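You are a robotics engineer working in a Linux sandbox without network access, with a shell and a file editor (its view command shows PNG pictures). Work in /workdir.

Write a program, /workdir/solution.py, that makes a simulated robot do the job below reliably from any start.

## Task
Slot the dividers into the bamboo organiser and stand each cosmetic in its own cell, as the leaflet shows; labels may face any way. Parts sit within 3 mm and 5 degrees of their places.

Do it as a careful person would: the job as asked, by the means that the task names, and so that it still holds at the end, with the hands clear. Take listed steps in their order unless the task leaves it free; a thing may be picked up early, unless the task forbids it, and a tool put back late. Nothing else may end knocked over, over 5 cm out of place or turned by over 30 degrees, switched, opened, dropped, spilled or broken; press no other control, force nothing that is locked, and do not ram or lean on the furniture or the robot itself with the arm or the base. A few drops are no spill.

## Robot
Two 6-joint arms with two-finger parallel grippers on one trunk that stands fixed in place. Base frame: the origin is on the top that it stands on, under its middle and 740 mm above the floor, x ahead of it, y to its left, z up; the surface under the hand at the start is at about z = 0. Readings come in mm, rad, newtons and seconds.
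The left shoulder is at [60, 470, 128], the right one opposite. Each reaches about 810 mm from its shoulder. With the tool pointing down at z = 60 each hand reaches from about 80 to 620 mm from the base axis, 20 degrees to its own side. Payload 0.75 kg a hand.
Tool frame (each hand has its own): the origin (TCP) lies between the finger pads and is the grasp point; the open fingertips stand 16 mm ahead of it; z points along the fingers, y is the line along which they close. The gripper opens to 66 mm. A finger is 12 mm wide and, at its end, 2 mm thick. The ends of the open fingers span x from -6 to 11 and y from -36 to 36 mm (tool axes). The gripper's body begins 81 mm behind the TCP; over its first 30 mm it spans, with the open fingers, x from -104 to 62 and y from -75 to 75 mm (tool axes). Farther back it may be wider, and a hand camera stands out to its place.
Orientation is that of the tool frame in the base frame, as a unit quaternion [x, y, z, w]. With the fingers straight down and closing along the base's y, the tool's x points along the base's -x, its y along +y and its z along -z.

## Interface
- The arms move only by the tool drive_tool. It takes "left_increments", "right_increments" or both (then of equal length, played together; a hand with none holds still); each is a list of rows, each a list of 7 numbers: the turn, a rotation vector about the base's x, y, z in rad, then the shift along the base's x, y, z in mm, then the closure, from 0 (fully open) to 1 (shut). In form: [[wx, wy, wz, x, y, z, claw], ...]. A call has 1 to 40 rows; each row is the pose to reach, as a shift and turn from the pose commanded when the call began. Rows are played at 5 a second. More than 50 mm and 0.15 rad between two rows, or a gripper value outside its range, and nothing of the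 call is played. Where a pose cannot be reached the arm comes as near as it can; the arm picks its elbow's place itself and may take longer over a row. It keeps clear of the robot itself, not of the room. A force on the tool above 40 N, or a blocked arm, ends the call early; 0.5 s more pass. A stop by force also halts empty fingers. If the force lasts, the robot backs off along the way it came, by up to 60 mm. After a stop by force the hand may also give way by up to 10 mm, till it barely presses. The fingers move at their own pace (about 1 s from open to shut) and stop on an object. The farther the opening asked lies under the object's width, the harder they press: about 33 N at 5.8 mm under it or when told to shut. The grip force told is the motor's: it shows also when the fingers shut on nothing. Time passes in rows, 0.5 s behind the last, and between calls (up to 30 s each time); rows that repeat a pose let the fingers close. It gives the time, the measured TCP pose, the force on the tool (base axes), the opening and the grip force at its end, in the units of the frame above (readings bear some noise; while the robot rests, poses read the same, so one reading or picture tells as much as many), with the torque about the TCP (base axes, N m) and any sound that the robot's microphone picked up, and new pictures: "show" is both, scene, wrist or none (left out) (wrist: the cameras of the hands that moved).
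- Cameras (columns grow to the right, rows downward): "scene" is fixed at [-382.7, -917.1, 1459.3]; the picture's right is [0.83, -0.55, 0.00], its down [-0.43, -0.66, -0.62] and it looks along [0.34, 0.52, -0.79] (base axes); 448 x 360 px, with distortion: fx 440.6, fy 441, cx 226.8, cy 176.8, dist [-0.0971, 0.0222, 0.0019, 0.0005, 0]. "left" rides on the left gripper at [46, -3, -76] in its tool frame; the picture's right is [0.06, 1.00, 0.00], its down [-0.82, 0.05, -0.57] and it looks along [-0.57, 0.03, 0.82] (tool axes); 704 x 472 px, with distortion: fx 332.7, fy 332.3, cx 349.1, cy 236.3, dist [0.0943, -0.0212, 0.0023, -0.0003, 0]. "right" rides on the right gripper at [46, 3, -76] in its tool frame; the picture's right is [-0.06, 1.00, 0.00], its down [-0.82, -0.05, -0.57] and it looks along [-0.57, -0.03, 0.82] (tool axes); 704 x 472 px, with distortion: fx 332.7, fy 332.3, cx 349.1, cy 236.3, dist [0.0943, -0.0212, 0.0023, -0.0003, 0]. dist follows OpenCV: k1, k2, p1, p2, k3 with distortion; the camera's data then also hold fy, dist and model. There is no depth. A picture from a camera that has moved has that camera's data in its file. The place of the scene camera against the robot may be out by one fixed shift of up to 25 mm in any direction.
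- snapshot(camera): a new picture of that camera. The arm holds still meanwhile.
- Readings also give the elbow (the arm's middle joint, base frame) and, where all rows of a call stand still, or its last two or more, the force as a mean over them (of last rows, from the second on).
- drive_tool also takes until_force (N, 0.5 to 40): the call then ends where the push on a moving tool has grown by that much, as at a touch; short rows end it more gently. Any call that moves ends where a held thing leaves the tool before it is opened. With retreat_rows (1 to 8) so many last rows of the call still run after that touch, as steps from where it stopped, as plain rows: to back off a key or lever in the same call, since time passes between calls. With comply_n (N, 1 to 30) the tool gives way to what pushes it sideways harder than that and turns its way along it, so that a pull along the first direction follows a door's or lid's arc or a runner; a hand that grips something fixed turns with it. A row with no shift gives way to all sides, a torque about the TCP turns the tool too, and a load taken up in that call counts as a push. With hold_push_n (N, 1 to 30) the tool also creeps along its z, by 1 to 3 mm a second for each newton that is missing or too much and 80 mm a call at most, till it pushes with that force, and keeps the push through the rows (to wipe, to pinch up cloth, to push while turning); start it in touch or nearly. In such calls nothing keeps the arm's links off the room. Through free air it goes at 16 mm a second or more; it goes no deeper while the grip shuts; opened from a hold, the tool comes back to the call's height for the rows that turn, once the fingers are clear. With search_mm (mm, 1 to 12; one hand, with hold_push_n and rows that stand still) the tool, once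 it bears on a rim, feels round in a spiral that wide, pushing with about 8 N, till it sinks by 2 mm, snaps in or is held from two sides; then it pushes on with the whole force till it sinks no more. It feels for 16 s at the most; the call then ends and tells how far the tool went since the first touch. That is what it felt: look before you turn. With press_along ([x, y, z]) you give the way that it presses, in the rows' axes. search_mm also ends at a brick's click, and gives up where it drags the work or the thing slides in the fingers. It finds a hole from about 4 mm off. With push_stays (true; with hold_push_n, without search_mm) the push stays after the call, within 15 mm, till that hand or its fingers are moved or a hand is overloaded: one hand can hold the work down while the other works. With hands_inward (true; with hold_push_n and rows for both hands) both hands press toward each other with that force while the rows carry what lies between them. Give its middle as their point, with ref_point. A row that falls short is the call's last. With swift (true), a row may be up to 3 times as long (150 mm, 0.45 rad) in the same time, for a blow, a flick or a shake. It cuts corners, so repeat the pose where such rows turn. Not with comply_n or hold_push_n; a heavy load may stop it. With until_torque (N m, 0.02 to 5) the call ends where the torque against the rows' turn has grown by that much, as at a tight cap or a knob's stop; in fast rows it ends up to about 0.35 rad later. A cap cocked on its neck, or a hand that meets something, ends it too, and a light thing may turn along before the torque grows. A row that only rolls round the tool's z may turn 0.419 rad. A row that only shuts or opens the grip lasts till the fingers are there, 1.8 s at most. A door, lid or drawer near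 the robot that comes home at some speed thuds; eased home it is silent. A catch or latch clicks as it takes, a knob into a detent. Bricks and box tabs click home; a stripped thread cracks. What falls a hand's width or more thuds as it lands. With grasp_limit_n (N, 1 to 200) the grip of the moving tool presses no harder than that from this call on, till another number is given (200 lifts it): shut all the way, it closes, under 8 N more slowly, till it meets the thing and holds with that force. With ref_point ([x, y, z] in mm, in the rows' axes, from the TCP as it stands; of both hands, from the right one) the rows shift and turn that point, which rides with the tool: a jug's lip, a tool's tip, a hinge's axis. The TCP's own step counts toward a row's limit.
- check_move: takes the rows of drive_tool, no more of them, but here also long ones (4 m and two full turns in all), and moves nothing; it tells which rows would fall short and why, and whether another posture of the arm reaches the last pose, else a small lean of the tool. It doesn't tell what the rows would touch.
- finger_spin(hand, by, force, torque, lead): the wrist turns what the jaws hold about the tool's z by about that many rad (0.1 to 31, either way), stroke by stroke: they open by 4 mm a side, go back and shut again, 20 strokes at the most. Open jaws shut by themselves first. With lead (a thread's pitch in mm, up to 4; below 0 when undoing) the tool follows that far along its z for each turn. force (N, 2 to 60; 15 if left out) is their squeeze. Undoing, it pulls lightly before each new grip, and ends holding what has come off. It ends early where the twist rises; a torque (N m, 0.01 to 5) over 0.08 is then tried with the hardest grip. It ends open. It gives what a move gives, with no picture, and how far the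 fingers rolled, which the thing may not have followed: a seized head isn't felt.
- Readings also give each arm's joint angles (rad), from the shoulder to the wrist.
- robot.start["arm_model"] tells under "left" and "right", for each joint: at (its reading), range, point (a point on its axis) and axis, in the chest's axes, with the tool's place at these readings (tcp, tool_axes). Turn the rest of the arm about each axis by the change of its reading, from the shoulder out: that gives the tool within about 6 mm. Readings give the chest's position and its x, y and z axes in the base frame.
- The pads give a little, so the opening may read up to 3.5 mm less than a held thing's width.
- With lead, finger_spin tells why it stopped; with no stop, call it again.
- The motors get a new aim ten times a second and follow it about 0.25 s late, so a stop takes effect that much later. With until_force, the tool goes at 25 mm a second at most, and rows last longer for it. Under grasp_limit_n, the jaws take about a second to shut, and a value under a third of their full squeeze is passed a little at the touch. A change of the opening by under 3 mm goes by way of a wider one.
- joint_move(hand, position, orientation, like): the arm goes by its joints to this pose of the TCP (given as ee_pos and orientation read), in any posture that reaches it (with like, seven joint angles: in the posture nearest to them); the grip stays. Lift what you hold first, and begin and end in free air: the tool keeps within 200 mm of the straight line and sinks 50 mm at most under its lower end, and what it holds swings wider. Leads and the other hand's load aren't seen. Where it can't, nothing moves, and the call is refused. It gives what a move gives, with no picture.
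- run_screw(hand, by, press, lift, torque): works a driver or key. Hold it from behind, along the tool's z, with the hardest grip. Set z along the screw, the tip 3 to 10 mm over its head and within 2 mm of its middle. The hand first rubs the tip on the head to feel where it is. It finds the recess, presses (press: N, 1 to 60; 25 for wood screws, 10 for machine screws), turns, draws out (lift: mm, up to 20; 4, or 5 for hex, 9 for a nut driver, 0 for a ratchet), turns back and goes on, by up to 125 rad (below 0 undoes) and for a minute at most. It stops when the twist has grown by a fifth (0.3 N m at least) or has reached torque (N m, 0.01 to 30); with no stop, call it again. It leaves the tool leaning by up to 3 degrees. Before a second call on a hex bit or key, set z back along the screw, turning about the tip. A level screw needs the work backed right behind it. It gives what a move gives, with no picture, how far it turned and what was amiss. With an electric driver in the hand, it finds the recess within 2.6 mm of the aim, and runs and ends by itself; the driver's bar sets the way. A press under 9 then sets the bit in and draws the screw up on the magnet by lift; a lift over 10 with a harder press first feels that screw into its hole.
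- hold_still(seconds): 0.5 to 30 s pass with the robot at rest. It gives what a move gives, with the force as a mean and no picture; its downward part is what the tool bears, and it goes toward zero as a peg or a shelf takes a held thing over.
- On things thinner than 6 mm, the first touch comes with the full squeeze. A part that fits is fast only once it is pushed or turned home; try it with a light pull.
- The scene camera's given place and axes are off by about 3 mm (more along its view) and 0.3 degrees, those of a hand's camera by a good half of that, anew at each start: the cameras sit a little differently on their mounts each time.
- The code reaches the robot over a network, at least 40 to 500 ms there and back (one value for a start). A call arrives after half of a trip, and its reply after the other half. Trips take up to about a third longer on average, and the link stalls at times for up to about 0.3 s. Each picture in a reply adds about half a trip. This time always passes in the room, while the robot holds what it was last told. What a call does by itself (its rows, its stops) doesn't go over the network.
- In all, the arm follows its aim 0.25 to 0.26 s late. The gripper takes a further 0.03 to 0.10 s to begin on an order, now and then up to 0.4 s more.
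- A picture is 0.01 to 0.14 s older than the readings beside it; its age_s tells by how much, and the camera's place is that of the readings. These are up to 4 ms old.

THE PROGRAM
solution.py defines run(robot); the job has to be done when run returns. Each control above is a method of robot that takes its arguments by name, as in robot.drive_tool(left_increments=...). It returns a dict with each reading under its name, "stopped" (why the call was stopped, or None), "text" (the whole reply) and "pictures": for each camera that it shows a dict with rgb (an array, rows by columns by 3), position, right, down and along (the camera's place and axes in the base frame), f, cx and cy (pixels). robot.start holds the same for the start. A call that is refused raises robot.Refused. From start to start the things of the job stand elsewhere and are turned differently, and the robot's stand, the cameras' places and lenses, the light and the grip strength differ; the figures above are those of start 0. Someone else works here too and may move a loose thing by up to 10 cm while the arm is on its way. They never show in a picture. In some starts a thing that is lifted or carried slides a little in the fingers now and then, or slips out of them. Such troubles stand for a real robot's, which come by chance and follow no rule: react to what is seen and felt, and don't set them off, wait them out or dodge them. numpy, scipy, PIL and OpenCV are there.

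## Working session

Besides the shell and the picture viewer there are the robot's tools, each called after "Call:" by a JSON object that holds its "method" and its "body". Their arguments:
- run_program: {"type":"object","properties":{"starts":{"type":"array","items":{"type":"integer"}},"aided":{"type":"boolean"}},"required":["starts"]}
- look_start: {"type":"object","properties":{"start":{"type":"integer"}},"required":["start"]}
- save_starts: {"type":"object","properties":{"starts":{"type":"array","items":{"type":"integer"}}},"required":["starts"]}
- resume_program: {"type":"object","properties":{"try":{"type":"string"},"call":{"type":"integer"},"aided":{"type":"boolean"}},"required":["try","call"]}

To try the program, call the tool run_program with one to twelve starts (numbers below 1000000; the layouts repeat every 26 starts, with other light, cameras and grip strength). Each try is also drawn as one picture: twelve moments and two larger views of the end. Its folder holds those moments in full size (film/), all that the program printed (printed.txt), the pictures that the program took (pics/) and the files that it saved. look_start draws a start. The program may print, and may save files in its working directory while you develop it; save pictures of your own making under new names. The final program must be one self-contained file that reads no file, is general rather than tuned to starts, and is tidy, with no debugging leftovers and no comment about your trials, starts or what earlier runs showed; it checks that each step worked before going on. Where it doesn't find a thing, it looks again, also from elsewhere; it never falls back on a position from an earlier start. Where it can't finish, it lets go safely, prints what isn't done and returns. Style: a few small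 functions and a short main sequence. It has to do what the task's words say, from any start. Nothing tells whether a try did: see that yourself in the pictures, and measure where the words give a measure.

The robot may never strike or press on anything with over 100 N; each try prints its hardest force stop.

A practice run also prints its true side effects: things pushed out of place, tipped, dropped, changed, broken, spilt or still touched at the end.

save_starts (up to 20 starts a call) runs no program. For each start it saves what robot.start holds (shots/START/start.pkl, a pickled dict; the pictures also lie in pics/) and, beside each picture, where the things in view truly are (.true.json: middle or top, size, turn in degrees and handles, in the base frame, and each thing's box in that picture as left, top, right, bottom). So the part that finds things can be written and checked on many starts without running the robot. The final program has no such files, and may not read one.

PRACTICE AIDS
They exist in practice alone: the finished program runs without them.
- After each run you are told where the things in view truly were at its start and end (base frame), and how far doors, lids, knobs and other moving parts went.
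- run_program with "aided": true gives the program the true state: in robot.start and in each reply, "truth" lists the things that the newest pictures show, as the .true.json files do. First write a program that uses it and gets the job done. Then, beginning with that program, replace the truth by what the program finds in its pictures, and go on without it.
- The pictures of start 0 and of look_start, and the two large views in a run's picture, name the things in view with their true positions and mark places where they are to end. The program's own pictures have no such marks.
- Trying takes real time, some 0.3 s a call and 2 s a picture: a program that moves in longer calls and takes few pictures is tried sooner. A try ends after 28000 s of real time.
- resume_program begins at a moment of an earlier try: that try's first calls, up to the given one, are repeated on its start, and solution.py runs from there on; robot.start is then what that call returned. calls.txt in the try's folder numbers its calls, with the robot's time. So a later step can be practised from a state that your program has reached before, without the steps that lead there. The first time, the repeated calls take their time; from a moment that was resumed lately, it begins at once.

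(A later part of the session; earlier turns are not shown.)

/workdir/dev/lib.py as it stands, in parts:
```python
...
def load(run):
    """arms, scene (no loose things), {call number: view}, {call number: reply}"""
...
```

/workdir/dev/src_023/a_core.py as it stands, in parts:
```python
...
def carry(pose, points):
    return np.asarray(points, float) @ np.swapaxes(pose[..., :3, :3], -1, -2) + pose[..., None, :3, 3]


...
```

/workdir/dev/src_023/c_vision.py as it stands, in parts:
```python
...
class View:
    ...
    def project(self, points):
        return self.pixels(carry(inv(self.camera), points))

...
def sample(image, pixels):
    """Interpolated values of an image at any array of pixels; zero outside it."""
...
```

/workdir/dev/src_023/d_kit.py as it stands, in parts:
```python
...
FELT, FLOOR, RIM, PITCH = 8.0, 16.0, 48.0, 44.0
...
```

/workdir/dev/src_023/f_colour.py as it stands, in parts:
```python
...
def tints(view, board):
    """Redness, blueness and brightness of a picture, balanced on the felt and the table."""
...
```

Call:
{"method": "run_program", "body": {"starts": [140,136,144,147,150,102,8,9]}}

```text
start 140: the program ran to its end; ended at 1821 s after 745 calls; force stops 0; side effects: none; picture: runs/024_start140/film.png
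truly, at the start (base frame, mm): long divider middle [203.0, 313.0, 26.0], turned -90.0 degrees; long divider middle [257.0, 313.0, 26.0], turned -90.0 degrees; short divider middle [311.0, 313.0, 26.0], turned -90.0 degrees; short divider middle [365.0, 313.0, 26.0], turned -90.0 degrees; short divider middle [419.0, 313.0, 26.0], turned -90.0 degrees; primer bottle middle [502.0, -192.0, 50.0], turned -99.0 degrees; face mist middle [344.0, 196.0, 62.0], turned 47.0 degrees; lip gloss middle [347.0, -247.0, 57.0], turned -90.0 degrees; kabuki brush middle [180.0, -260.0, 54.0], turned 42.0 degrees; red lipstick middle [223.0, -358.0, 38.0], turned 54.0 degrees; pink lipstick middle [412.0, -77.0, 46.0], turned -169.0 degrees; orange lipstick middle [87.0, 140.0, 38.0], turned -109.0 degrees; blush stick middle [430.0, 30.0, 43.0], turned -127.0 degrees; blue nail varnish middle [305.0, -330.0, 37.0], turned 8.0 degrees; green nail varnish middle [95.0, -101.0, 14.0], turned -91.0 degrees; yellow nail varnish middle [215.0, -157.0, 45.0], turned -145.0 degrees
truly, at the end (base frame, mm): long divider middle [311.0, 71.0, 34.0], turned -93.0 degrees; long divider middle [267.0, 73.0, 34.0], turned -93.0 degrees; short divider middle [286.0, 28.0, 34.0], turned -4.0 degrees; short divider middle [292.0, 116.0, 34.0], turned 177.0 degrees; short divider middle [289.0, 72.0, 34.0], turned 177.0 degrees; primer bottle middle [336.0, 136.0, 66.0], turned -28.0 degrees; face mist middle [333.0, 92.0, 70.0], turned 118.0 degrees; lip gloss middle [331.0, 48.0, 65.0], turned -95.0 degrees; kabuki brush middle [329.0, 5.0, 62.0], turned 114.0 degrees; red lipstick middle [293.0, 138.0, 54.0], turned 125.0 degrees; pink lipstick middle [288.0, 94.0, 54.0], turned 112.0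 degrees; orange lipstick middle [288.0, 48.0, 54.0], turned -22.0 degrees; blush stick middle [284.0, 6.0, 51.0], turned 16.0 degrees; blue nail varnish middle [248.0, 141.0, 53.0], turned 156.0 degrees; green nail varnish middle [246.0, 97.0, 53.0], turned -166.0 degrees; yellow nail varnish middle [242.0, 53.0, 53.0], turned 16.0 degrees
Trouble: the green nail varnish is not where it was
Done.
calls 745 pics 182 cpu 188 real 2118

start 136: the program ran to its end; ended at 1999 s after 902 calls; force stops 1, the hardest at 48 N; side effects: none; picture: runs/024_start136/film.png
truly, at the start (base frame, mm): long divider middle [203.0, 313.0, 26.0], turned -90.0 degrees; long divider middle [257.0, 313.0, 26.0], turned -90.0 degrees; short divider middle [311.0, 313.0, 26.0], turned -90.0 degrees; short divider middle [365.0, 313.0, 26.0], turned -90.0 degrees; short divider middle [419.0, 313.0, 26.0], turned -90.0 degrees; primer bottle middle [407.0, 94.0, 58.0], turned -2.0 degrees; face mist middle [454.0, -173.0, 62.0], turned -127.0 degrees; lip gloss middle [347.0, -247.0, 57.0], turned -90.0 degrees; kabuki brush middle [100.0, -66.0, 46.0], turned 144.0 degrees; red lipstick middle [486.0, 103.0, 36.0], turned 23.0 degrees; pink lipstick middle [125.0, 38.0, 38.0], turned -81.0 degrees; orange lipstick middle [248.0, -92.0, 46.0], turned -79.0 degrees; blue nail varnish middle [375.0, -63.0, 45.0], turned -61.0 degrees; green nail varnish middle [387.0, -313.0, 37.0], turned -8.0 degrees; yellow nail varnish middle [114.0, -315.0, 37.0], turned 120.0 degrees; bamboo organiser middle [295.0, 68.0, 28.0], turned -90.0 degrees
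truly, at the end (base frame, mm): long divider middle [308.0, 72.0, 34.0], turned 88.0 degrees; long divider middle [264.0, 73.0, 34.0], turned -92.0 degrees; short divider middle [285.0, 29.0, 34.0], turned -2.0 degrees; short divider middle [286.0, 72.0, 34.0], turned 179.0 degrees; short divider middle [288.0, 116.0, 34.0], turned -1.0 degrees; primer bottle middle [333.0, 138.0, 66.0], turned -4.0 degrees; face mist middle [331.0, 94.0, 70.0], turned -128.0 degrees; lip gloss middle [329.0, 51.0, 65.0], turned -32.0 degrees; kabuki brush middle [328.0, 7.0, 62.0], turned -127.0 degrees; red lipstick middle [286.0, 140.0, 54.0], turned 11.0 degrees; pink lipstick middle [287.0, 94.0, 54.0], turned 70.0 degrees; orange lipstick middle [284.0, 51.0, 54.0], turned 12.0 degrees; blush stick middle [283.0, 7.0, 51.0], turned 8.0 degrees; blue nail varnish middle [242.0, 141.0, 53.0], turned 45.0 degrees; green nail varnish middle [243.0, 97.0, 53.0], turned 172.0 degrees; yellow nail varnish middle [241.0, 53.0, 53.0], turned -122.0 degrees
Trouble: the left arm stopped short (stopped in row 7 (left hand): the force on the tool passed its limit at 48 N (the readings are from after the stop); the commanded pose is now the measured one)
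Done.
calls 902 pics 240 cpu 199 real 2376

start 144: the program ran to its end; ended at 1415 s after 564 calls; force stops 0; side effects: none; picture: runs/024_start144/film.png
truly, at the start (base frame, mm): long divider middle [253.0, 313.0, 26.0], turned -90.0 degrees; long divider middle [307.0, 313.0, 26.0], turned -90.0 degrees; short divider middle [361.0, 313.0, 26.0], turned -90.0 degrees; short divider middle [415.0, 313.0, 26.0], turned -90.0 degrees; short divider middle [469.0, 313.0, 26.0], turned -90.0 degrees; primer bottle middle [104.0, -206.0, 50.0], turned 119.0 degrees; face mist middle [166.0, -4.0, 15.0], turned -90.0 degrees; lip gloss middle [397.0, -247.0, 57.0], turned -90.0 degrees; kabuki brush middle [203.0, 64.0, 46.0], turned -66.0 degrees; red lipstick middle [89.0, -58.0, 38.0], turned 66.0 degrees; pink lipstick middle [120.0, 26.0, 38.0], turned 173.0 degrees; orange lipstick middle [238.0, -269.0, 46.0], turned -58.0 degrees; blush stick middle [401.0, -90.0, 43.0], turned 75.0 degrees; blue nail varnish middle [342.0, -320.0, 37.0], turned -90.0 degrees; green nail varnish middle [124.0, 175.0, 37.0], turned 96.0 degrees; yellow nail varnish middle [231.0, -168.0, 45.0], turned -19.0 degrees
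truly, at the end (base frame, mm): long divider middle [365.0, 69.0, 34.0], turned -90.0 degrees; long divider middle [321.0, 69.0, 34.0], turned -90.0 degrees; short divider middle [343.0, 25.0, 34.0], turned -180.0 degrees; short divider middle [343.0, 69.0, 34.0], turned 0.0 degrees; short divider middle [343.0, 113.0, 34.0], turned -179.0 degrees; primer bottle middle [387.0, 136.0, 66.0], turned 45.0 degrees; face mist middle [387.0, 92.0, 70.0], turned 108.0 degrees; lip gloss middle [386.0, 49.0, 65.0], turned 166.0 degrees; kabuki brush middle [385.0, 4.0, 62.0], turned 40.0 degrees; red lipstick middle [343.0, 135.0, 54.0], turned -129.0 degrees; pink lipstick middle [343.0, 91.0, 54.0], turned -36.0 degrees; orange lipstick middle [344.0, 49.0, 54.0], turned -103.0 degrees; blush stick middle [342.0, 4.0, 51.0], turned 1.0 degrees; blue nail varnish middle [298.0, 136.0, 53.0], turned 91.0 degrees; green nail varnish middle [299.0, 92.0, 53.0], turned -111.0 degrees; yellow nail varnish middle [297.0, 48.0, 53.0], turned -154.0 degrees
Trouble: the face mist is not where it was
Done.
calls 564 pics 154 cpu 151 real 1708

start 147: the program ran to its end; ended at 1528 s after 637 calls; force stops 0; side effects: none; picture: runs/024_start147/film.png
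truly, at the start (base frame, mm): long divider middle [253.0, 263.0, 26.0], turned -90.0 degrees; long divider middle [307.0, 263.0, 26.0], turned -90.0 degrees; short divider middle [361.0, 263.0, 26.0], turned -90.0 degrees; short divider middle [415.0, 263.0, 26.0], turned -90.0 degrees; short divider middle [469.0, 263.0, 26.0], turned -90.0 degrees; primer bottle middle [491.0, -29.0, 58.0], turned -105.0 degrees; face mist middle [456.0, 55.0, 62.0], turned -4.0 degrees; lip gloss middle [397.0, -297.0, 57.0], turned -90.0 degrees; kabuki brush middle [265.0, -122.0, 54.0], turned -70.0 degrees; red lipstick middle [178.0, 104.0, 38.0], turned -74.0 degrees; pink lipstick middle [141.0, -106.0, 38.0], turned 21.0 degrees; orange lipstick middle [436.0, -267.0, 46.0], turned 160.0 degrees; blush stick middle [283.0, -197.0, 43.0], turned 88.0 degrees; blue nail varnish middle [359.0, -389.0, 31.0], turned 18.0 degrees; green nail varnish middle [176.0, -333.0, 37.0], turned 157.0 degrees; yellow nail varnish middle [412.0, -390.0, 34.0], turned -12.0 degrees
truly, at the end (base frame, mm): long divider middle [362.0, 23.0, 34.0], turned 89.0 degrees; long divider middle [318.0, 23.0, 34.0], turned -91.0 degrees; short divider middle [339.0, -21.0, 34.0], turned -1.0 degrees; short divider middle [341.0, 22.0, 34.0], turned 179.0 degrees; short divider middle [341.0, 67.0, 34.0], turned 179.0 degrees; primer bottle middle [385.0, 87.0, 66.0], turned -91.0 degrees; face mist middle [384.0, 46.0, 70.0], turned 145.0 degrees; lip gloss middle [384.0, 1.0, 65.0], turned -76.0 degrees; kabuki brush middle [382.0, -43.0, 62.0], turned 5.0 degrees; red lipstick middle [340.0, 89.0, 54.0], turned 89.0 degrees; pink lipstick middle [339.0, 44.0, 54.0], turned 169.0 degrees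; orange lipstick middle [341.0, 1.0, 54.0], turned 113.0 degrees; blush stick middle [339.0, -41.0, 51.0], turned 89.0 degrees; blue nail varnish middle [297.0, 89.0, 53.0], turned -96.0 degrees; green nail varnish middle [297.0, 46.0, 53.0], turned 51.0 degrees; yellow nail varnish middle [296.0, 1.0, 53.0], turned 71.0 degrees
Done.
calls 637 pics 167 cpu 170 real 1884

start 150: the program ran to its end; ended at 1213 s after 555 calls; force stops 0; side effects: none; picture: runs/024_start150/film.png
truly, at the start (base frame, mm): long divider middle [253.0, 313.0, 26.0], turned -90.0 degrees; long divider middle [307.0, 313.0, 26.0], turned -90.0 degrees; short divider middle [361.0, 313.0, 26.0], turned -90.0 degrees; short divider middle [415.0, 313.0, 26.0], turned -90.0 degrees; short divider middle [469.0, 313.0, 26.0], turned -90.0 degrees; primer bottle middle [159.0, -12.0, 50.0], turned -8.0 degrees; face mist middle [503.0, -255.0, 62.0], turned -112.0 degrees; lip gloss middle [397.0, -247.0, 57.0], turned -90.0 degrees; kabuki brush middle [414.0, -62.0, 54.0], turned -151.0 degrees; red lipstick middle [468.0, -55.0, 46.0], turned 12.0 degrees; pink lipstick middle [92.0, 121.0, 11.0], turned -84.0 degrees; orange lipstick middle [567.0, -200.0, 38.0], turned 50.0 degrees; blush stick middle [173.0, -300.0, 35.0], turned -30.0 degrees; blue nail varnish middle [186.0, -238.0, 37.0], turned -160.0 degrees; green nail varnish middle [158.0, 149.0, 14.0], turned -101.0 degrees; yellow nail varnish middle [396.0, -189.0, 45.0], turned 158.0 degrees
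truly, at the end (base frame, mm): long divider middle [365.0, 70.0, 34.0], turned -90.0 degrees; long divider middle [321.0, 70.0, 34.0], turned 90.0 degrees; short divider middle [343.0, 27.0, 34.0], turned -180.0 degrees; short divider middle [343.0, 70.0, 34.0], turned 179.0 degrees; short divider middle [343.0, 114.0, 34.0], turned 180.0 degrees; primer bottle middle [387.0, 136.0, 66.0], turned -9.0 degrees; face mist middle [387.0, 93.0, 70.0], turned -112.0 degrees; lip gloss middle [387.0, 49.0, 65.0], turned -76.0 degrees; kabuki brush middle [387.0, 4.0, 62.0], turned -91.0 degrees; red lipstick middle [343.0, 137.0, 54.0], turned 102.0 degrees; pink lipstick middle [343.0, 93.0, 54.0], turned 129.0 degrees; orange lipstick middle [342.0, 49.0, 54.0], turned -10.0 degrees; blush stick middle [344.0, 6.0, 51.0], turned 106.0 degrees; blue nail varnish middle [300.0, 136.0, 53.0], turned 49.0 degrees; green nail varnish middle [299.0, 93.0, 53.0], turned 144.0 degrees; yellow nail varnish middle [299.0, 48.0, 53.0], turned -142.0 degrees
Done.
calls 555 pics 142 cpu 123 real 1534

start 102: the program ran to its end; ended at 1077 s after 486 calls; force stops 0; side effects: none; picture: runs/024_start102/film.png
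truly, at the start (base frame, mm): long divider middle [253.0, 263.0, 26.0], turned -90.0 degrees; long divider middle [307.0, 263.0, 26.0], turned -90.0 degrees; short divider middle [361.0, 263.0, 26.0], turned -90.0 degrees; short divider middle [415.0, 263.0, 26.0], turned -90.0 degrees; short divider middle [469.0, 263.0, 26.0], turned -90.0 degrees; primer bottle middle [432.0, -378.0, 50.0], turned -24.0 degrees; face mist middle [501.0, -6.0, 62.0], turned 10.0 degrees; lip gloss middle [397.0, -297.0, 57.0], turned -90.0 degrees; kabuki brush middle [472.0, -95.0, 54.0], turned 171.0 degrees; red lipstick middle [472.0, -316.0, 46.0], turned 20.0 degrees; pink lipstick middle [296.0, -114.0, 46.0], turned 151.0 degrees; orange lipstick middle [268.0, -298.0, 46.0], turned -54.0 degrees; blush stick middle [147.0, -354.0, 35.0], turned 101.0 degrees; blue nail varnish middle [442.0, -265.0, 45.0], turned -174.0 degrees; green nail varnish middle [201.0, 57.0, 37.0], turned 168.0 degrees; yellow nail varnish middle [298.0, -208.0, 45.0], turned -179.0 degrees
truly, at the end (base frame, mm): long divider middle [358.0, 29.0, 34.0], turned -92.0 degrees; long divider middle [146.0, 152.0, 22.0], turned 0.0 degrees; short divider middle [335.0, -14.0, 38.0], turned 178.0 degrees; short divider middle [337.0, 39.0, 18.0], turned -92.0 degrees; short divider middle [469.0, 263.0, 26.0], turned -90.0 degrees; primer bottle middle [432.0, -378.0, 50.0], turned -24.0 degrees; face mist middle [501.0, -6.0, 62.0], turned 10.0 degrees; lip gloss middle [397.0, -297.0, 57.0], turned -90.0 degrees; kabuki brush middle [472.0, -95.0, 54.0], turned 171.0 degrees; red lipstick middle [472.0, -316.0, 46.0], turned 20.0 degrees; orange lipstick middle [268.0, -298.0, 46.0],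 turned -54.0 degrees; blush stick middle [147.0, -354.0, 35.0], turned 101.0 degrees; blue nail varnish middle [442.0, -265.0, 45.0], turned -174.0 degrees; green nail varnish middle [201.0, 57.0, 37.0], turned 168.0 degrees; pink t-shirt middle [434.0, -506.0, 41.0], its own corners (two of the hem, then the upper outer ends) [[515.0, -510.0, 6.0], [429.0, -529.0, 6.0], [413.0, -424.0, 15.0], [492.0, -565.0, 10.0]], the middle of its top edge [339.0, -453.0, 6.0], 16% lying open; small washing tub middle [440.0, -502.0, 45.0], turned 90.0 degrees
Trouble: the short divider does not go in
Not done: long divider, short divider, short divider, primer, face mist, lip gloss, kabuki brush, red lipstick, pink lipstick, orange lipstick, blush stick, blue nail varnish, green nail varnish, yellow nail varnish.
calls 486 pics 123 cpu 160 real 1540

start 8: the program ran to its end; ended at 1568 s after 632 calls; force stops 0; side effects: none; picture: runs/024_start8/film.png
truly, at the start (base frame, mm): long divider middle [203.0, 213.0, 26.0], turned -90.0 degrees; long divider middle [257.0, 213.0, 26.0], turned -90.0 degrees; short divider middle [311.0, 213.0, 26.0], turned -90.0 degrees; short divider middle [365.0, 213.0, 26.0], turned -90.0 degrees; short divider middle [419.0, 213.0, 26.0], turned -90.0 degrees; primer bottle middle [335.0, -394.0, 58.0], turned -162.0 degrees; face mist middle [433.0, 95.0, 62.0], turned 92.0 degrees; lip gloss middle [347.0, -347.0, 57.0], turned -90.0 degrees; kabuki brush middle [151.0, -369.0, 46.0], turned -50.0 degrees; red lipstick middle [243.0, -153.0, 46.0], turned 9.0 degrees; pink lipstick middle [350.0, -177.0, 46.0], turned 179.0 degrees; orange lipstick middle [146.0, -179.0, 38.0], turned 92.0 degrees;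 blush stick middle [406.0, -53.0, 43.0], turned -176.0 degrees; blue nail varnish middle [405.0, -318.0, 45.0], turned -94.0 degrees; green nail varnish middle [87.0, -28.0, 37.0], turned 75.0 degrees; yellow nail varnish middle [124.0, -108.0, 37.0], turned -128.0 degrees
truly, at the end (base frame, mm): long divider middle [300.0, -9.0, 34.0], turned 89.0 degrees; long divider middle [256.0, -8.0, 34.0], turned -91.0 degrees; short divider middle [277.0, -9.0, 34.0], turned -1.0 degrees; short divider middle [277.0, -52.0, 34.0], turned -1.0 degrees; short divider middle [278.0, 35.0, 34.0], turned -1.0 degrees; primer bottle middle [323.0, 58.0, 66.0], turned 44.0 degrees; face mist middle [322.0, 15.0, 70.0], turned 152.0 degrees; lip gloss middle [322.0, -29.0, 65.0], turned 0.0 degrees; kabuki brush middle [321.0, -72.0, 62.0], turned -7.0 degrees; red lipstick middle [278.0, 58.0, 54.0], turned -8.0 degrees; pink lipstick middle [277.0, 15.0, 54.0], turned 147.0 degrees; orange lipstick middle [276.0, -29.0, 54.0], turned 107.0 degrees; blush stick middle [276.0, -73.0, 51.0], turned 91.0 degrees; blue nail varnish middle [235.0, 60.0, 53.0], turned 112.0 degrees; green nail varnish middle [234.0, 16.0, 53.0], turned -1.0 degrees; yellow nail varnish middle [233.0, -29.0, 53.0], turned -113.0 degrees
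Trouble: the left arm stopped short (out of reach)
Done.
calls 632 pics 154 cpu 160 real 1932

start 9: the program ran to its end; ended at 1188 s after 571 calls; force stops 0; side effects: none; picture: runs/024_start9/film.png
truly, at the start (base frame, mm): long divider middle [253.0, 263.0, 26.0], turned -90.0 degrees; long divider middle [307.0, 263.0, 26.0], turned -90.0 degrees; short divider middle [361.0, 263.0, 26.0], turned -90.0 degrees; short divider middle [415.0, 263.0, 26.0], turned -90.0 degrees; short divider middle [469.0, 263.0, 26.0], turned -90.0 degrees; primer bottle middle [454.0, 65.0, 58.0], turned 174.0 degrees; face mist middle [482.0, -126.0, 62.0], turned 132.0 degrees; lip gloss middle [397.0, -297.0, 57.0], turned -90.0 degrees; kabuki brush middle [234.0, -402.0, 46.0], turned -109.0 degrees; red lipstick middle [245.0, 8.0, 46.0], turned 96.0 degrees; pink lipstick middle [149.0, -119.0, 38.0], turned 123.0 degrees; orange lipstick middle [364.0, -361.0, 38.0], turned -99.0 degrees; blush stick middle [420.0, -362.0, 35.0], turned 127.0 degrees; blue nail varnish middle [82.0, -74.0, 37.0], turned -159.0 degrees; green nail varnish middle [158.0, 95.0, 37.0], turned -79.0 degrees; yellow nail varnish middle [174.0, -33.0, 37.0], turned 55.0 degrees
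truly, at the end (base frame, mm): long divider middle [361.0, 18.0, 34.0], turned -91.0 degrees; long divider middle [317.0, 19.0, 34.0], turned 89.0 degrees; short divider middle [339.0, -26.0, 34.0], turned 179.0 degrees; short divider middle [339.0, 18.0, 34.0], turned -1.0 degrees; short divider middle [340.0, 62.0, 34.0], turned 179.0 degrees; primer bottle middle [383.0, 84.0, 66.0], turned -10.0 degrees; face mist middle [383.0, 41.0, 70.0], turned -154.0 degrees; lip gloss middle [383.0, -3.0, 65.0], turned -76.0 degrees; kabuki brush middle [383.0, -46.0, 62.0], turned -36.0 degrees; red lipstick middle [339.0, 84.0, 54.0], turned -131.0 degrees; pink lipstick middle [340.0, 40.0, 54.0], turned -90.0 degrees; orange lipstick middle [338.0, -1.0, 54.0], turned -11.0 degrees; blush stick middle [336.0, -46.0, 51.0], turned -144.0 degrees; blue nail varnish middle [296.0, 85.0, 53.0], turned 171.0 degrees; green nail varnish middle [296.0, 41.0, 53.0], turned -20.0 degrees; yellow nail varnish middle [294.0, -3.0, 53.0], turned 70.0 degrees
Done.
calls 571 pics 147 cpu 117 real 1520
```

```bash
cd /workdir; grep -v -e route -e refit -e "confirm [^ls]" -e "confirm lip" runs/024_start102/notes.txt | sed -n '16,400p' | cut -c1-150 | grep -v -e glided -e '\] over' -e dipped -e lower | head -150
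```

```text
[36] MOVE long divider [('left', 4)] 39.22 [253.48 260.93   8.  ] [366.74  15.51  16.  ] [0. 0. 0.]
[39] confirm long divider 2.35 2.35 [-0.   -0.   -0.01  0.25  0.59 -0.  ]
[43] gripped long divider 3.10 4 [-0.36 -0.06 -0.14  0.03 -1.    0.57] [-0.5 -0.5  0.8]
[48] in hand long divider [0.59] 0.59 76 [-0.09 -0.19 -0.    0.89 -0.01 -0.34] 3.10
[48] watched [-0.29 -0.17  0.1   2.16 -0.54 61.45] [-2.3  3.7  1.8]
[58] pushed [-4.44 -0.91 -0.05 -0.35  1.95 35.52] [ 0.  -0.6 -0.8]
[59] pushed [-0.23 -0.04  0.11 -0.2   2.17 28.19] [-2.8  0.6 -2.2]
[60] entered [ 0.01 -0.13 -0.01  0.12  2.15 22.84] [ 3.4 -6.2  0.3]
[62] in hand long divider [0.67] 0.67 7 [ 0.12  0.19 -0.18  0.33 -0.01  0.12] 3.10
[62] watched [-0.11 -0.18 -0.39  0.37  0.2  23.23] [ 3.4 -6.2  0.3]
[63] trimmed [ 0.09 -0.02  0.2   0.11 -0.03 19.17] [-4.1  5.  -1.7]
[64] swayed [ 0.25 -0.03 -0.01  0.08  0.08  8.36] [-3.7  3.6 -2.7]
[65] home [-0.12 -0.29 -0.04  0.32 -0.03  0.35] [-6.7  9.5  0.2]
[69] confirm long divider 2.28 2.28 [ 0.07  0.   -0.    0.04  0.    0.57]
[69] PLACED long divider True [ 0.07  0.   -0.    0.04  0.    0.57]
[69] MOVE long divider [('left', 4)] 39.22 [415.59 237.46   8.  ] [322.39  18.38  16.  ] [0. 0. 0.]
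[72] confirm long divider 1.82 1.82 [ 0.    0.   -0.08 -0.11  0.38  0.  ]
[75] gripped long divider 3.10 4 [-0.32  0.14  0.12  0.69  0.07 -1.72] [ 0.8 -0.4 -0.3]
[79] in hand long divider [0.49] 0.49 105 [-0.03 -0.47 -0.19  1.28 -0.01 -0.58] 3.10
[79] watched [ 0.31 -0.03  0.51  1.8  -1.35 56.7 ] [ 3.8 -6.7  1.3]
[89] pushed [-4.93 -0.76  0.09  0.16  0.93 35.9 ] [ 3.1 -5.7 -0.2]
[92] pushed [ 0.16 -0.1   0.08  0.2   2.89 28.85] [-0.2 -1.3 -0.2]
[93] entered [ 0.31  0.13  0.12 -0.14  4.08 23.99] [-2.2  3.4 -1.1]
[95] in hand long divider [0.52] 0.42 105 [-0.08  9.86 -0.15 -1.02 -0.04  5.82] 3.10
[95] watched [-9.54  0.17  0.76  1.59 -2.47 22.78] [-2.2  3.4 -1.1]
[95] BLOCKED
[98] in hand long divider [0.56] 0.44 105 [ -0.22 -10.35   0.    -0.04   0.17  16.12] 3.10
[98] watched [ 1.43  0.55  1.07  0.78  3.67 37.08] [-4.6  6.  -2. ]
[103] pushed [-4.9   0.15 -0.01  0.2   2.63 34.34] [-1.  -1.5  0.3]
[106] pushed [-0.27  0.27  0.08 -0.77  2.01 27.77] [ 3.3 -4.7  1. ]
[107] entered [ 0.25  0.07 -0.1   0.53  3.32 22.14] [ 2.2 -4.5 -0.4]
[109] in hand long divider [0.45] 0.37 105 [-0.02 12.4  -0.06 -1.41  0.01  6.01] 3.10
[109] watched [-12.05   0.26  -0.03   0.81  -2.54  21.99] [ 2.2 -4.5 -0.4]
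[109] BLOCKED
[112] in hand long divider [0.6] 0.39 105 [ -0.29 -12.23  -0.36   2.91   0.22  17.01] 3.10
[112] watched [ 0.58  0.38  0.34  0.6   5.83 37.07] [-0.2  1.6 -2.7]
[118] pushed [ 5.06  0.03 -0.08  0.2  -1.62 34.72] [ 1.2 -1.   0.3]
[122] pushed [-0.47 -0.09  0.02 -0.05 -2.85 28.47] [ 1.  -3.3  0. ]
[123] entered [-0.06 -0.28 -0.1   1.36 -2.06 24.21] [ 4.5 -7.   1.6]
[125] in hand long divider [0.45] 0.28 105 [-0.03  8.67 -0.2  -0.31 -0.    1.97] 3.10
[125] watched [-8.65  0.03 -0.08  1.49 -9.98 26.35] [ 4.5 -7.   1.6]
[125] BLOCKED
[128] in hand long divider [0.6] 0.44 105 [-0.37 -9.03 -0.17 -4.09  0.33 19.24] 3.10
[128] watched [ 0.61  0.2   0.35  0.57  5.68 37.21] [ 0.4  0.8 -0.2]
[137] pushed [ 4.99  0.17  0.1  -0.33 -1.23 34.05] [-2.2  5.2 -2.9]
[140] pushed [ 0.06  0.31 -0.02  0.33 -2.52 26.69] [ 0.4  0.8 -0.6]
[141] entered [ 0.11 -0.07  0.    0.91 -2.34 23.17] [ 4.9 -8.8  1.6]
[143] in hand long divider [0.43] 0.27 105 [-0.05 -8.86 -0.13  0.33  0.09  8.65] 3.10
[143] watched [ 9.03 -0.2   0.25  1.02 10.83 13.09] [ 4.9 -8.8  1.6]
[148] trimmed [-0.01  0.41 -0.13 -0.41  0.43 19.41] [-2.3  1.8 -1.3]
[149] swayed [0.29 0.03 0.04 1.79 1.45 7.01] [ 0.1 -1.  -0.8]
[150] home [ 0.06 -0.03  0.24  2.15  0.37 -4.97] [ 3.3 -3.8  0.1]
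[154] confirm long divider 0.89 0.89 [ 0.2  -0.   -0.    0.53 -0.    0.91]
[154] PLACED long divider True [ 0.2  -0.   -0.    0.53 -0.    0.91]
[154] MOVE short divider [('left', 4)] 34.39 [361.49 260.68   8.  ] [343.07 -19.67  16.  ] [0. 0. 0.]
[158] confirm short divider 2.85 2.85 [-0.    0.   -0.09  0.34 -0.98 -0.  ]
[160] gripped short divider 3.10 4 [ 0.27  0.12 -0.02  0.42  0.   -1.63] [ 2.5 -1.6 -0.5]
[166] in hand short divider [0.6] 0.60 76 [ 0.12 -0.42 -0.44 -0.62 -0.22 -1.02] 3.10
[166] watched [ 0.21  0.45  0.66 -0.35  0.36 57.97] [ 0.3  0.8 -1. ]
[178] pushed [-0.64 -5.67  0.19 -1.24  0.56 37.62] [ 1.  -1.6 -1. ]
[183] pushed [-0.88  0.36  0.06 -1.92 -0.45 31.69] [  7.3 -13.1   0.1]
[184] entered [-0.24 -0.03  0.22 -1.74  0.71 26.36] [ 0.6  1.8 -2.3]
[186] in hand short divider [0.63] 0.63 35 [ 0.1  -0.06  0.11 -0.58 -0.02  0.54] 3.10
[186] watched [-0.05  0.2   0.49 -1.25  1.24 26.28] [ 0.6  1.8 -2.3]
[188] trimmed [-0.12  0.04  0.35 -0.61 -0.13 20.34] [  6.  -11.4   0.1]
[189] swayed [ 0.05  0.2  -0.13 -1.06  0.23 11.02] [-2.9  6.2 -1.5]
[190] home [-0.54 -0.19 -0.12 -0.17 -1.51  3.9 ] [ 6.2 -9.   6.9]
[194] confirm short divider 1.63 1.63 [ 0.03  2.22 -0.    0.    0.43  1.63]
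[194] PLACED short divider True [ 0.03  2.22 -0.    0.    0.43  1.63]
[194] MOVE short divider [('left', 4)] 32.86 [341.46 -18.54  17.63] [341.45 -18.97  16.  ] [2.22 2.22 0.  ]
[198] confirm short divider 1.93 1.93 [-0.01 -0.49 -0.    0.09 -1.43  2.84]
[205] gripped short divider 3.10 4 [-0.23 -0.29 -0.07  0.19 -0.33 -0.81] [ 2.  -1.4  0.5]
[211] in hand short divider [0.64] 0.64 18 [-0.18  2.17 -0.33  0.41  0.22 -0.15] 3.10
[211] watched [-0.07  2.17  0.35 -3.73  0.26 56.21] [-3.2  3.1 -0.4]
[223] pushed [-0.63 -5.79  0.   -1.08 -0.36 32.38] [ 2.6 -4.6  0.7]
[224] pushed [-0.27 -0.25  0.15 -2.13 -0.73 31.87] [ 2.5 -4.8  1.6]
[225] entered [ 0.05  0.1   0.12 -2.28  1.24 23.69] [-4.1 11.3 -2.8]
[227] in hand short divider [0.71] 0.71 1 [-0.04  0.95 -0.22 -0.02  0.08  0.44] 3.10
[227] watched [ 0.13  1.02  0.8  -1.16  1.25 23.51] [-4.1 11.3 -2.8]
[229] trimmed [ 0.17 -0.02  0.07 -0.62 -0.29 19.72] [ 3.5 -4.9  0.8]
[230] swayed [ 0.12  0.12  0.18 -0.59  1.05 10.24] [-5.7 11.4 -1.5]
[231] home [-0.54 -0.34  0.15  0.38 -1.37  3.66] [ 1.  -1.1  8.2]
[235] confirm short divider 2.29 2.29 [ 0.    0.07 -0.   -0.01 -0.5   3.44]
[235] PLACED short divider True [ 0.    0.07 -0.   -0.01 -0.5   3.44]
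[235] MOVE short divider [('left', 4)] 32.93 [340.08 -19.06  19.44] [340.1  -18.56  16.  ] [0.07 0.07 0.  ]
[239] confirm short divider 1.84 1.84 [ 0.03  1.12  0.   -0.04 -1.4   1.86]
[242] gripped short divider 3.10 4 [-0.1  -0.2  -0.04 -1.08 -0.73  1.19] [-0.9  1.7  0.7]
[247] in hand short divider [0.68] 0.53 56 [ 0.18  1.42  0.2  -1.61 -0.09  0.22] 3.10
[247] watched [ 0.4  -1.13 -0.14 -2.98  2.75 54.16] [-5.2  9.1 -3.6]
[251] pushed [-0.27 -6.85  0.06 -1.74 -0.16 33.94] [ 4.1 -9.1  0.5]
[253] pushed [-0.37  0.23  0.07 -2.46 -0.43 30.56] [ 1.2 -2.1  0. ]
[254] entered [-0.15 -0.33 -0.14 -2.07  0.16 21.83] [  5.9 -11.9   1.2]
[256] in hand short divider [0.58] 0.58 92 [-0.07 -2.66 -0.42  1.35 -0.12 -0.14] 3.10
[256] watched [-0.07  2.56  0.41 -2.04  0.96 22.3 ] [  5.9 -11.9   1.2]
[259] trimmed [ 0.05  0.14 -0.04 -0.61  0.23 19.47] [ 2.1 -2.5 -0.1]
[260] swayed [-0.06 -0.07 -0.06 -0.14  0.11 11.18] [-2.3  3.8 -2.2]
[261] home [-0.73 -0.41 -0.07  0.69 -1.61  4.82] [ 2.  -4.9  6.5]
[265] confirm short divider 1.20 1.20 [0.01 0.23 0.   0.01 0.21 0.22]
[265] PLACED short divider True [0.01 0.23 0.   0.01 0.21 0.22]
[265] MOVE short divider [('left', 4)] 34.39 [307.44 238.87   8.  ] [340.63  24.81  16.  ] [0. 0. 0.]
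[269] confirm short divider 2.94 2.94 [-0.    0.   -0.07 -0.07 -1.04  0.  ]
[272] gripped short divider 3.10 4 [-0.04 -0.24 -0.05  0.44 -0.02 -1.12] [-0.6 -0.6  0. ]
[276] in hand short divider [0.5] 0.50 105 [-0.07 -0.05  0.07  1.49  0.03 -0.39] 3.10
[276] watched [ 0.28  0.29 -0.17 -4.19 -0.46 56.59] [-1.4  1.2 -1.8]
[279] pushed [-0.08 -6.86  0.03 -2.2  -0.18 35.24] [-0.3  0.  -2.3]
[280] pushed [-0.07 -0.1  -0.21 -2.91  0.71 32.14] [-4.3  8.1 -2.2]
[281] entered [-0.34 -0.26 -0.06 -2.07 -0.89 28.82] [-1.9  3.2  0.5]
[283] in hand short divider [0.55] 0.55 102 [-0.08 -2.72 -0.02 -2.43  0.01 -0.01] 3.10
[283] watched [-0.33 -2.98 -0.24  1.2  -1.1  28.8 ] [-1.9  3.2  0.5]
[283] BLOCKED
[286] in hand short divider [0.51] 0.51 105 [-0.17  0.15  0.04  0.15  0.03  0.02] 3.10
[286] watched [ 0.17 -2.58 -0.01  0.09  0.69 54.68] [-1.   1.1 -1.5]
[294] pushed [-0.62 -5.71 -0.09 -1.14  0.53 36.24] [ 1.7  0.1 -0.7]
[296] pushed [-0.17 -0.02  0.01 -2.11  0.53 31.74] [-1.   2.7 -2. ]
[297] entered [-0.74 -0.34  0.05 -1.01 -1.68 31.06] [ 2.8 -3.3  6.7]
[299] in hand short divider [0.59] 0.59 76 [-0.09 -0.17  0.08 -0.01 -0.02 -0.19] 3.10
[299] watched [-0.63 -0.53  0.2  -0.42 -1.51 31.44] [ 2.8 -3.3  6.7]
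[299] BLOCKED
[302] in hand short divider [0.47] 0.47 105 [-0.14 -0.29  0.16 -0.01 -0.02 -0.09] 3.10
[302] watched [-0.41 -0.62 -0.29 -1.88 -0.88 55.18] [-2.3  4.4 -2.3]
[310] pushed [ 0.34  6.2   0.18  1.76  0.17 38.  ] [ 2.4 -3.9  1.3]
[312] pushed [-0.11 -0.05 -0.03  1.9  -0.57 28.23] [ 1.7 -0.7 -0.7]
[313] entered [-0.2  -0.13 -0.01  2.03 -0.91 26.75] [-3.7  4.9 -0.4]
[315] in hand short divider [0.59] 0.59 76 [-0.03 -4.68  0.02 -0.74 -0.02 -0.05] 3.10
[315] watched [-0.11 -4.73 -0.15  3.24 -0.21 26.97] [-3.7  4.9 -0.4]
[315] BLOCKED
[318] in hand short divider [0.52] 0.52 105 [-0.11 -0.46  0.01  1.39  0.07 -0.46] 3.10
[318] watched [ 0.28 -5.07 -0.    1.67  1.52 53.08] [ 0.9 -0.1 -2. ]
[325] pushed [ 0.18  5.95  0.04  1.58 -0.13 36.22] [ 3.3 -5.8  1.2]
[328] pushed [-0.08 -0.19  0.18  2.77 -0.38 29.45] [ 1.7 -1.7 -1.4]
[329] entered [-0.33 -0.19 -0.04  2.93 -0.9  28.18] [-1.8  2.4  1.2]
[331] in hand short divider [0.59] 0.59 76 [ 0.   -2.83  0.01 -1.06 -0.02  1.11] 3.10
[331] watched [-0.38 -3.05 -0.08  4.07 -0.99 26.94] [-1.8  2.4  1.2]
[334] trimmed [-0.47  0.17  0.1  -0.14 -0.76 24.  ] [ 4.7 -8.2  2.3]
[335] swayed [-0.58 -0.27 -0.03  0.44 -1.39 17.24] [ 2.  -1.8  5.4]
[336] swayed [-0.86 -0.43  0.03  1.61 -0.86 14.77] [ 2.3 -2.7  3.7]
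[337] swayed [-0.39 -0.21 -0.01  1.08  1.73 14.44] [-5.6  6.3  0.8]
[338] swayed [ 0.03  0.14  0.32  1.48 -0.86 13.98] [-7.9 12.7  1.1]
[339] swayed [-0.82 -0.44  0.32  1.1   1.58 13.64] [ 5.9 -9.1  4.2]
[339] home [-0.82 -0.44  0.32  1.1   1.58 13.64] [ 5.9 -9.1  4.2]
[339] BLOCKED
[342] in hand short divider [0.54] 0.40 105 [  0.02 -15.42   0.03   0.26  -0.02  -2.54] 3.10
[342] watched [ -0.57 -15.57   0.47   6.76   0.58  53.81] [-1.4  2.3 -2. ]
[350] pushed [-1.28 -5.54 -0.01 -1.71 -0.61 37.4 ] [ 1.9 -2.9  2.2]
[351] pushed [-0.31 -0.1   0.09 -2.02 -0.22 32.  ] [-3.3  5.9  2.7]
[352] entered [-0.59  0.12 -0.01 -1.5  -1.05 31.74] [0.9 0.9 5.4]
[354] in hand short divider [0.52] 0.52 105 [ 0.03 -1.4   0.   -0.18 -0.03  0.03] 3.10
[354] watched [-0.73 -1.38  0.06  0.72 -1.61 31.44] [0.9 0.9 5.4]
[354] BLOCKED
[357] in hand short divider [0.47] 0.47 105 [-0.03 -0.22  0.01  1.98  0.01  0.93] 3.10
```

View /workdir/runs/024_start102/film.png

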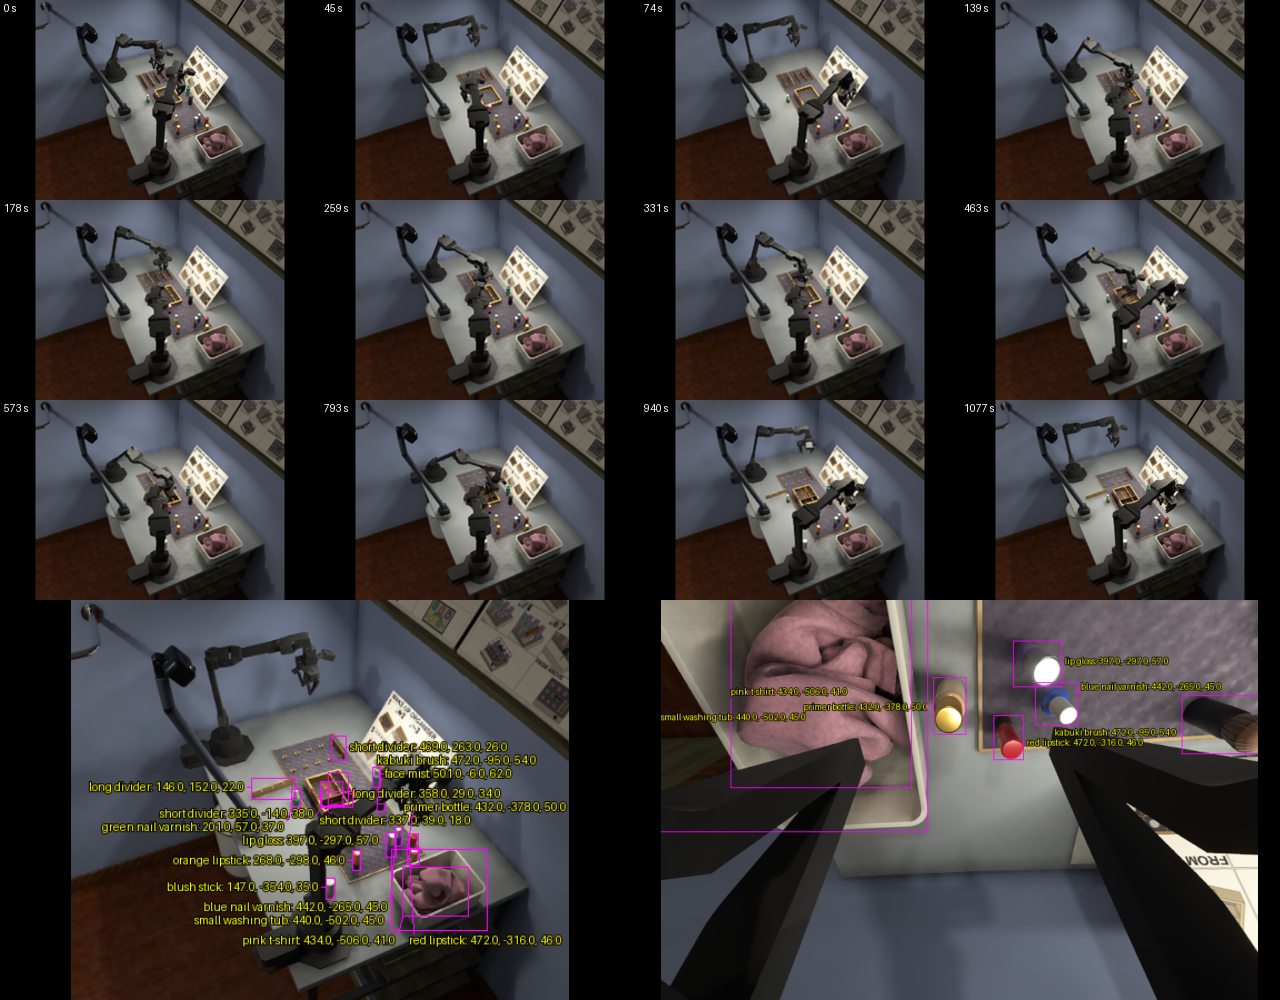

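```bash
cd /workdir; export OMP_NUM_THREADS=1 OPENBLAS_NUM_THREADS=1; cat dev/r10.py; grep "refit.*divider" runs/024_start102/notes.txt | head -5 | cut -c1-260; grep MOVE runs/021_start102/notes.txt | head -12 | cut -c1-120; cat > dev/r22.py <<'E'
from lib import *
arms,S,V,R=load('024_start102'); views=S.first
across, along = np.arange(-150, 150.0), np.arange(-370, 370.0)
grid = carry(S.board, np.stack(np.broadcast_arrays(across, along[:, None], FELT + 32), -1))
wood, seen = 0, 0.5
for view in views:
    pixels = view.project(grid)
    warmth = np.clip((view.tints[..., 0] - view.tints[..., 1] - 0.1) / 0.3, 0, 1)
    wood, seen = wood + sample(warmth * view.free, pixels), seen + sample(view.free, pixels)
im=np.uint8(255*(wood/seen)**3)[370:]
im=cv2.cvtColor(cv2.resize(im,None,fx=2,fy=2),cv2.COLOR_GRAY2BGR)
o=[cv2.resize(np.uint8(255*(views[k].rgb[::-1,::-1,::-1]/255)**.7),(552,370)) for k in (3,4)]
cv2.imwrite('v/p.png',np.hstack([im,np.vstack(o)]))
E
python dev/r22.py
```

```text
"""first-survey regression: r10.py part [filter] [spoil seed]"""
from lib import *
import lib,time,re
runs=sorted(r for r in os.listdir('/workdir/runs') if int(r[:3])>=15 and os.path.exists(f'/workdir/runs/{r}/log.pkl') and re.search(sys.argv[2] if len(sys.argv)>2 else '',r))
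HARD=0,1,2,4,6,10,11,14,15,17,19,20,21,23
seen=set(); keep=[]
for r in runs:
    n=int(r.split('start')[1])
    if n not in seen: keep.append(r); seen.add(n)
keep+=[r for r in RUNS if int(r.split('start')[1]) not in seen and len(sys.argv)<3 or len(sys.argv)>2 and sys.argv[2]=='' and int(r.split('start')[1]) not in seen]
keep.sort(key=lambda r:int(r.split('start')[1])%26)
SUR={}; _f=Scene.find_cosmetic
def f(s,t,*a): SUR[t.name]=_f(s,t,*a); return SUR[t.name]
Scene.find_cosmetic=f
for run in keep[int(sys.argv[1])::2]:
    t0=time.time(); arms,S,V,R=load(run); n=int(run.split('start')[1]); T=truth(n%26); out=[]
    if len(sys.argv)>3:
        rng=np.random.default_rng([n,int(sys.argv[3])]); gain=rng.uniform(.6,1.15)*rng.uniform(.93,1.07,3); blur=rng.uniform(.3,.9); noise=rng.uniform(1,4)
        for v in S.first: v.rgb=np.float32(np.clip(cv2.GaussianBlur(v.rgb,(0,0),blur)*gain+rng.normal(0,noise,v.rgb.shape),0,255)); S.study(v)
    S.find_missing(S.first)
    E={name:(t.pose@shift(z=t.height/2))[:3,3]-T[name]['centre'] for t,name in zip(S.things[5:],NAMES) if name in T}; m=np.median(list(E.values()),0); low=9
    for t,name in zip(S.things[5:],NAMES):
        e=norm(E[name]-m) if name in E else -1; bad=e>6.5 or t not in S.loose or name in T and abs(np.degrees(leaning(t.pose))-T[name].get('tilt',0))>10
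        if bad or leaning(t.pose)>.01: out.append('%s%s %.0f (%.0f,%.0f) %.2f'%('**MISS ' if t not in S.loose else '**BAD '*int(bad),name[:4],e,np.degrees(leaning(t.pose)),np.degrees(np.arctan2(t.pose[1,2],t.pose[0,2])),SUR[t.name]))
        else: low=min(low,SUR[t.name])
    print('%02d'%(n%26),n,'%.2f'%low,*out,'%.0fs'%(time.time()-t0),flush=True)
[36] refit long divider [ 0.   -0.   -0.01  2.01  0.09  0.  ] [0.   0.   0.04 0.04 0.07 0.  ] [0.84 0.95 0.89 0.93 0.95 0.8  0.71]
[36] refit long divider [ 0.    0.    0.11  0.18 -2.84  0.  ] [0.   0.   0.06 0.05 0.12 0.  ] [0.2  0.5  0.78 0.53 0.57 0.64 0.4  0.51 0.55 0.33]
[36] refit short divider [ 0.    0.   -0.   -0.99  0.2   0.  ] [0.   0.   0.06 0.05 0.09 0.  ] [0.87 0.79 0.87 0.8  0.55 0.66 0.62 0.61]
[36] refit short divider [0.   0.   0.03 1.04 0.21 0.  ] [0.   0.   0.07 0.05 0.09 0.  ] [0.89 0.89 0.83 0.63 0.79 0.79 0.86 0.63 0.57 0.46]
[36] refit short divider [ 0.    0.   -0.09  0.17  0.15 -0.  ] [0.   0.   0.05 0.04 0.09 0.  ] [0.61 0.69 0.93 0.68 0.74 0.41 0.33 0.64 0.64]
[36] MOVE long divider [('left', 4)] 39.22 [253.15 260.94   8.  ] [366.4   15.44  16.  ] [0. 0. 0.]
[65] MOVE long divider [('left', 4)] 39.22 [415.33 237.59   8.  ] [322.37  19.59  16.  ] [0. 0. 0.]
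[123] MOVE short divider [('left', 4)] 33.96 [361.16 260.67   8.  ] [344.65 -24.42  16.  ] [0. 0. 0.]
[208] MOVE short divider [('left', 4)] 34.39 [307.11 238.84   8.  ] [341.85  20.23  16.  ] [0. 0. 0.]
[286] MOVE short divider [('left', 4)] 34.39 [469.34 260.18   8.  ] [342.93  64.24  16.  ] [0. 0. 0.]
```

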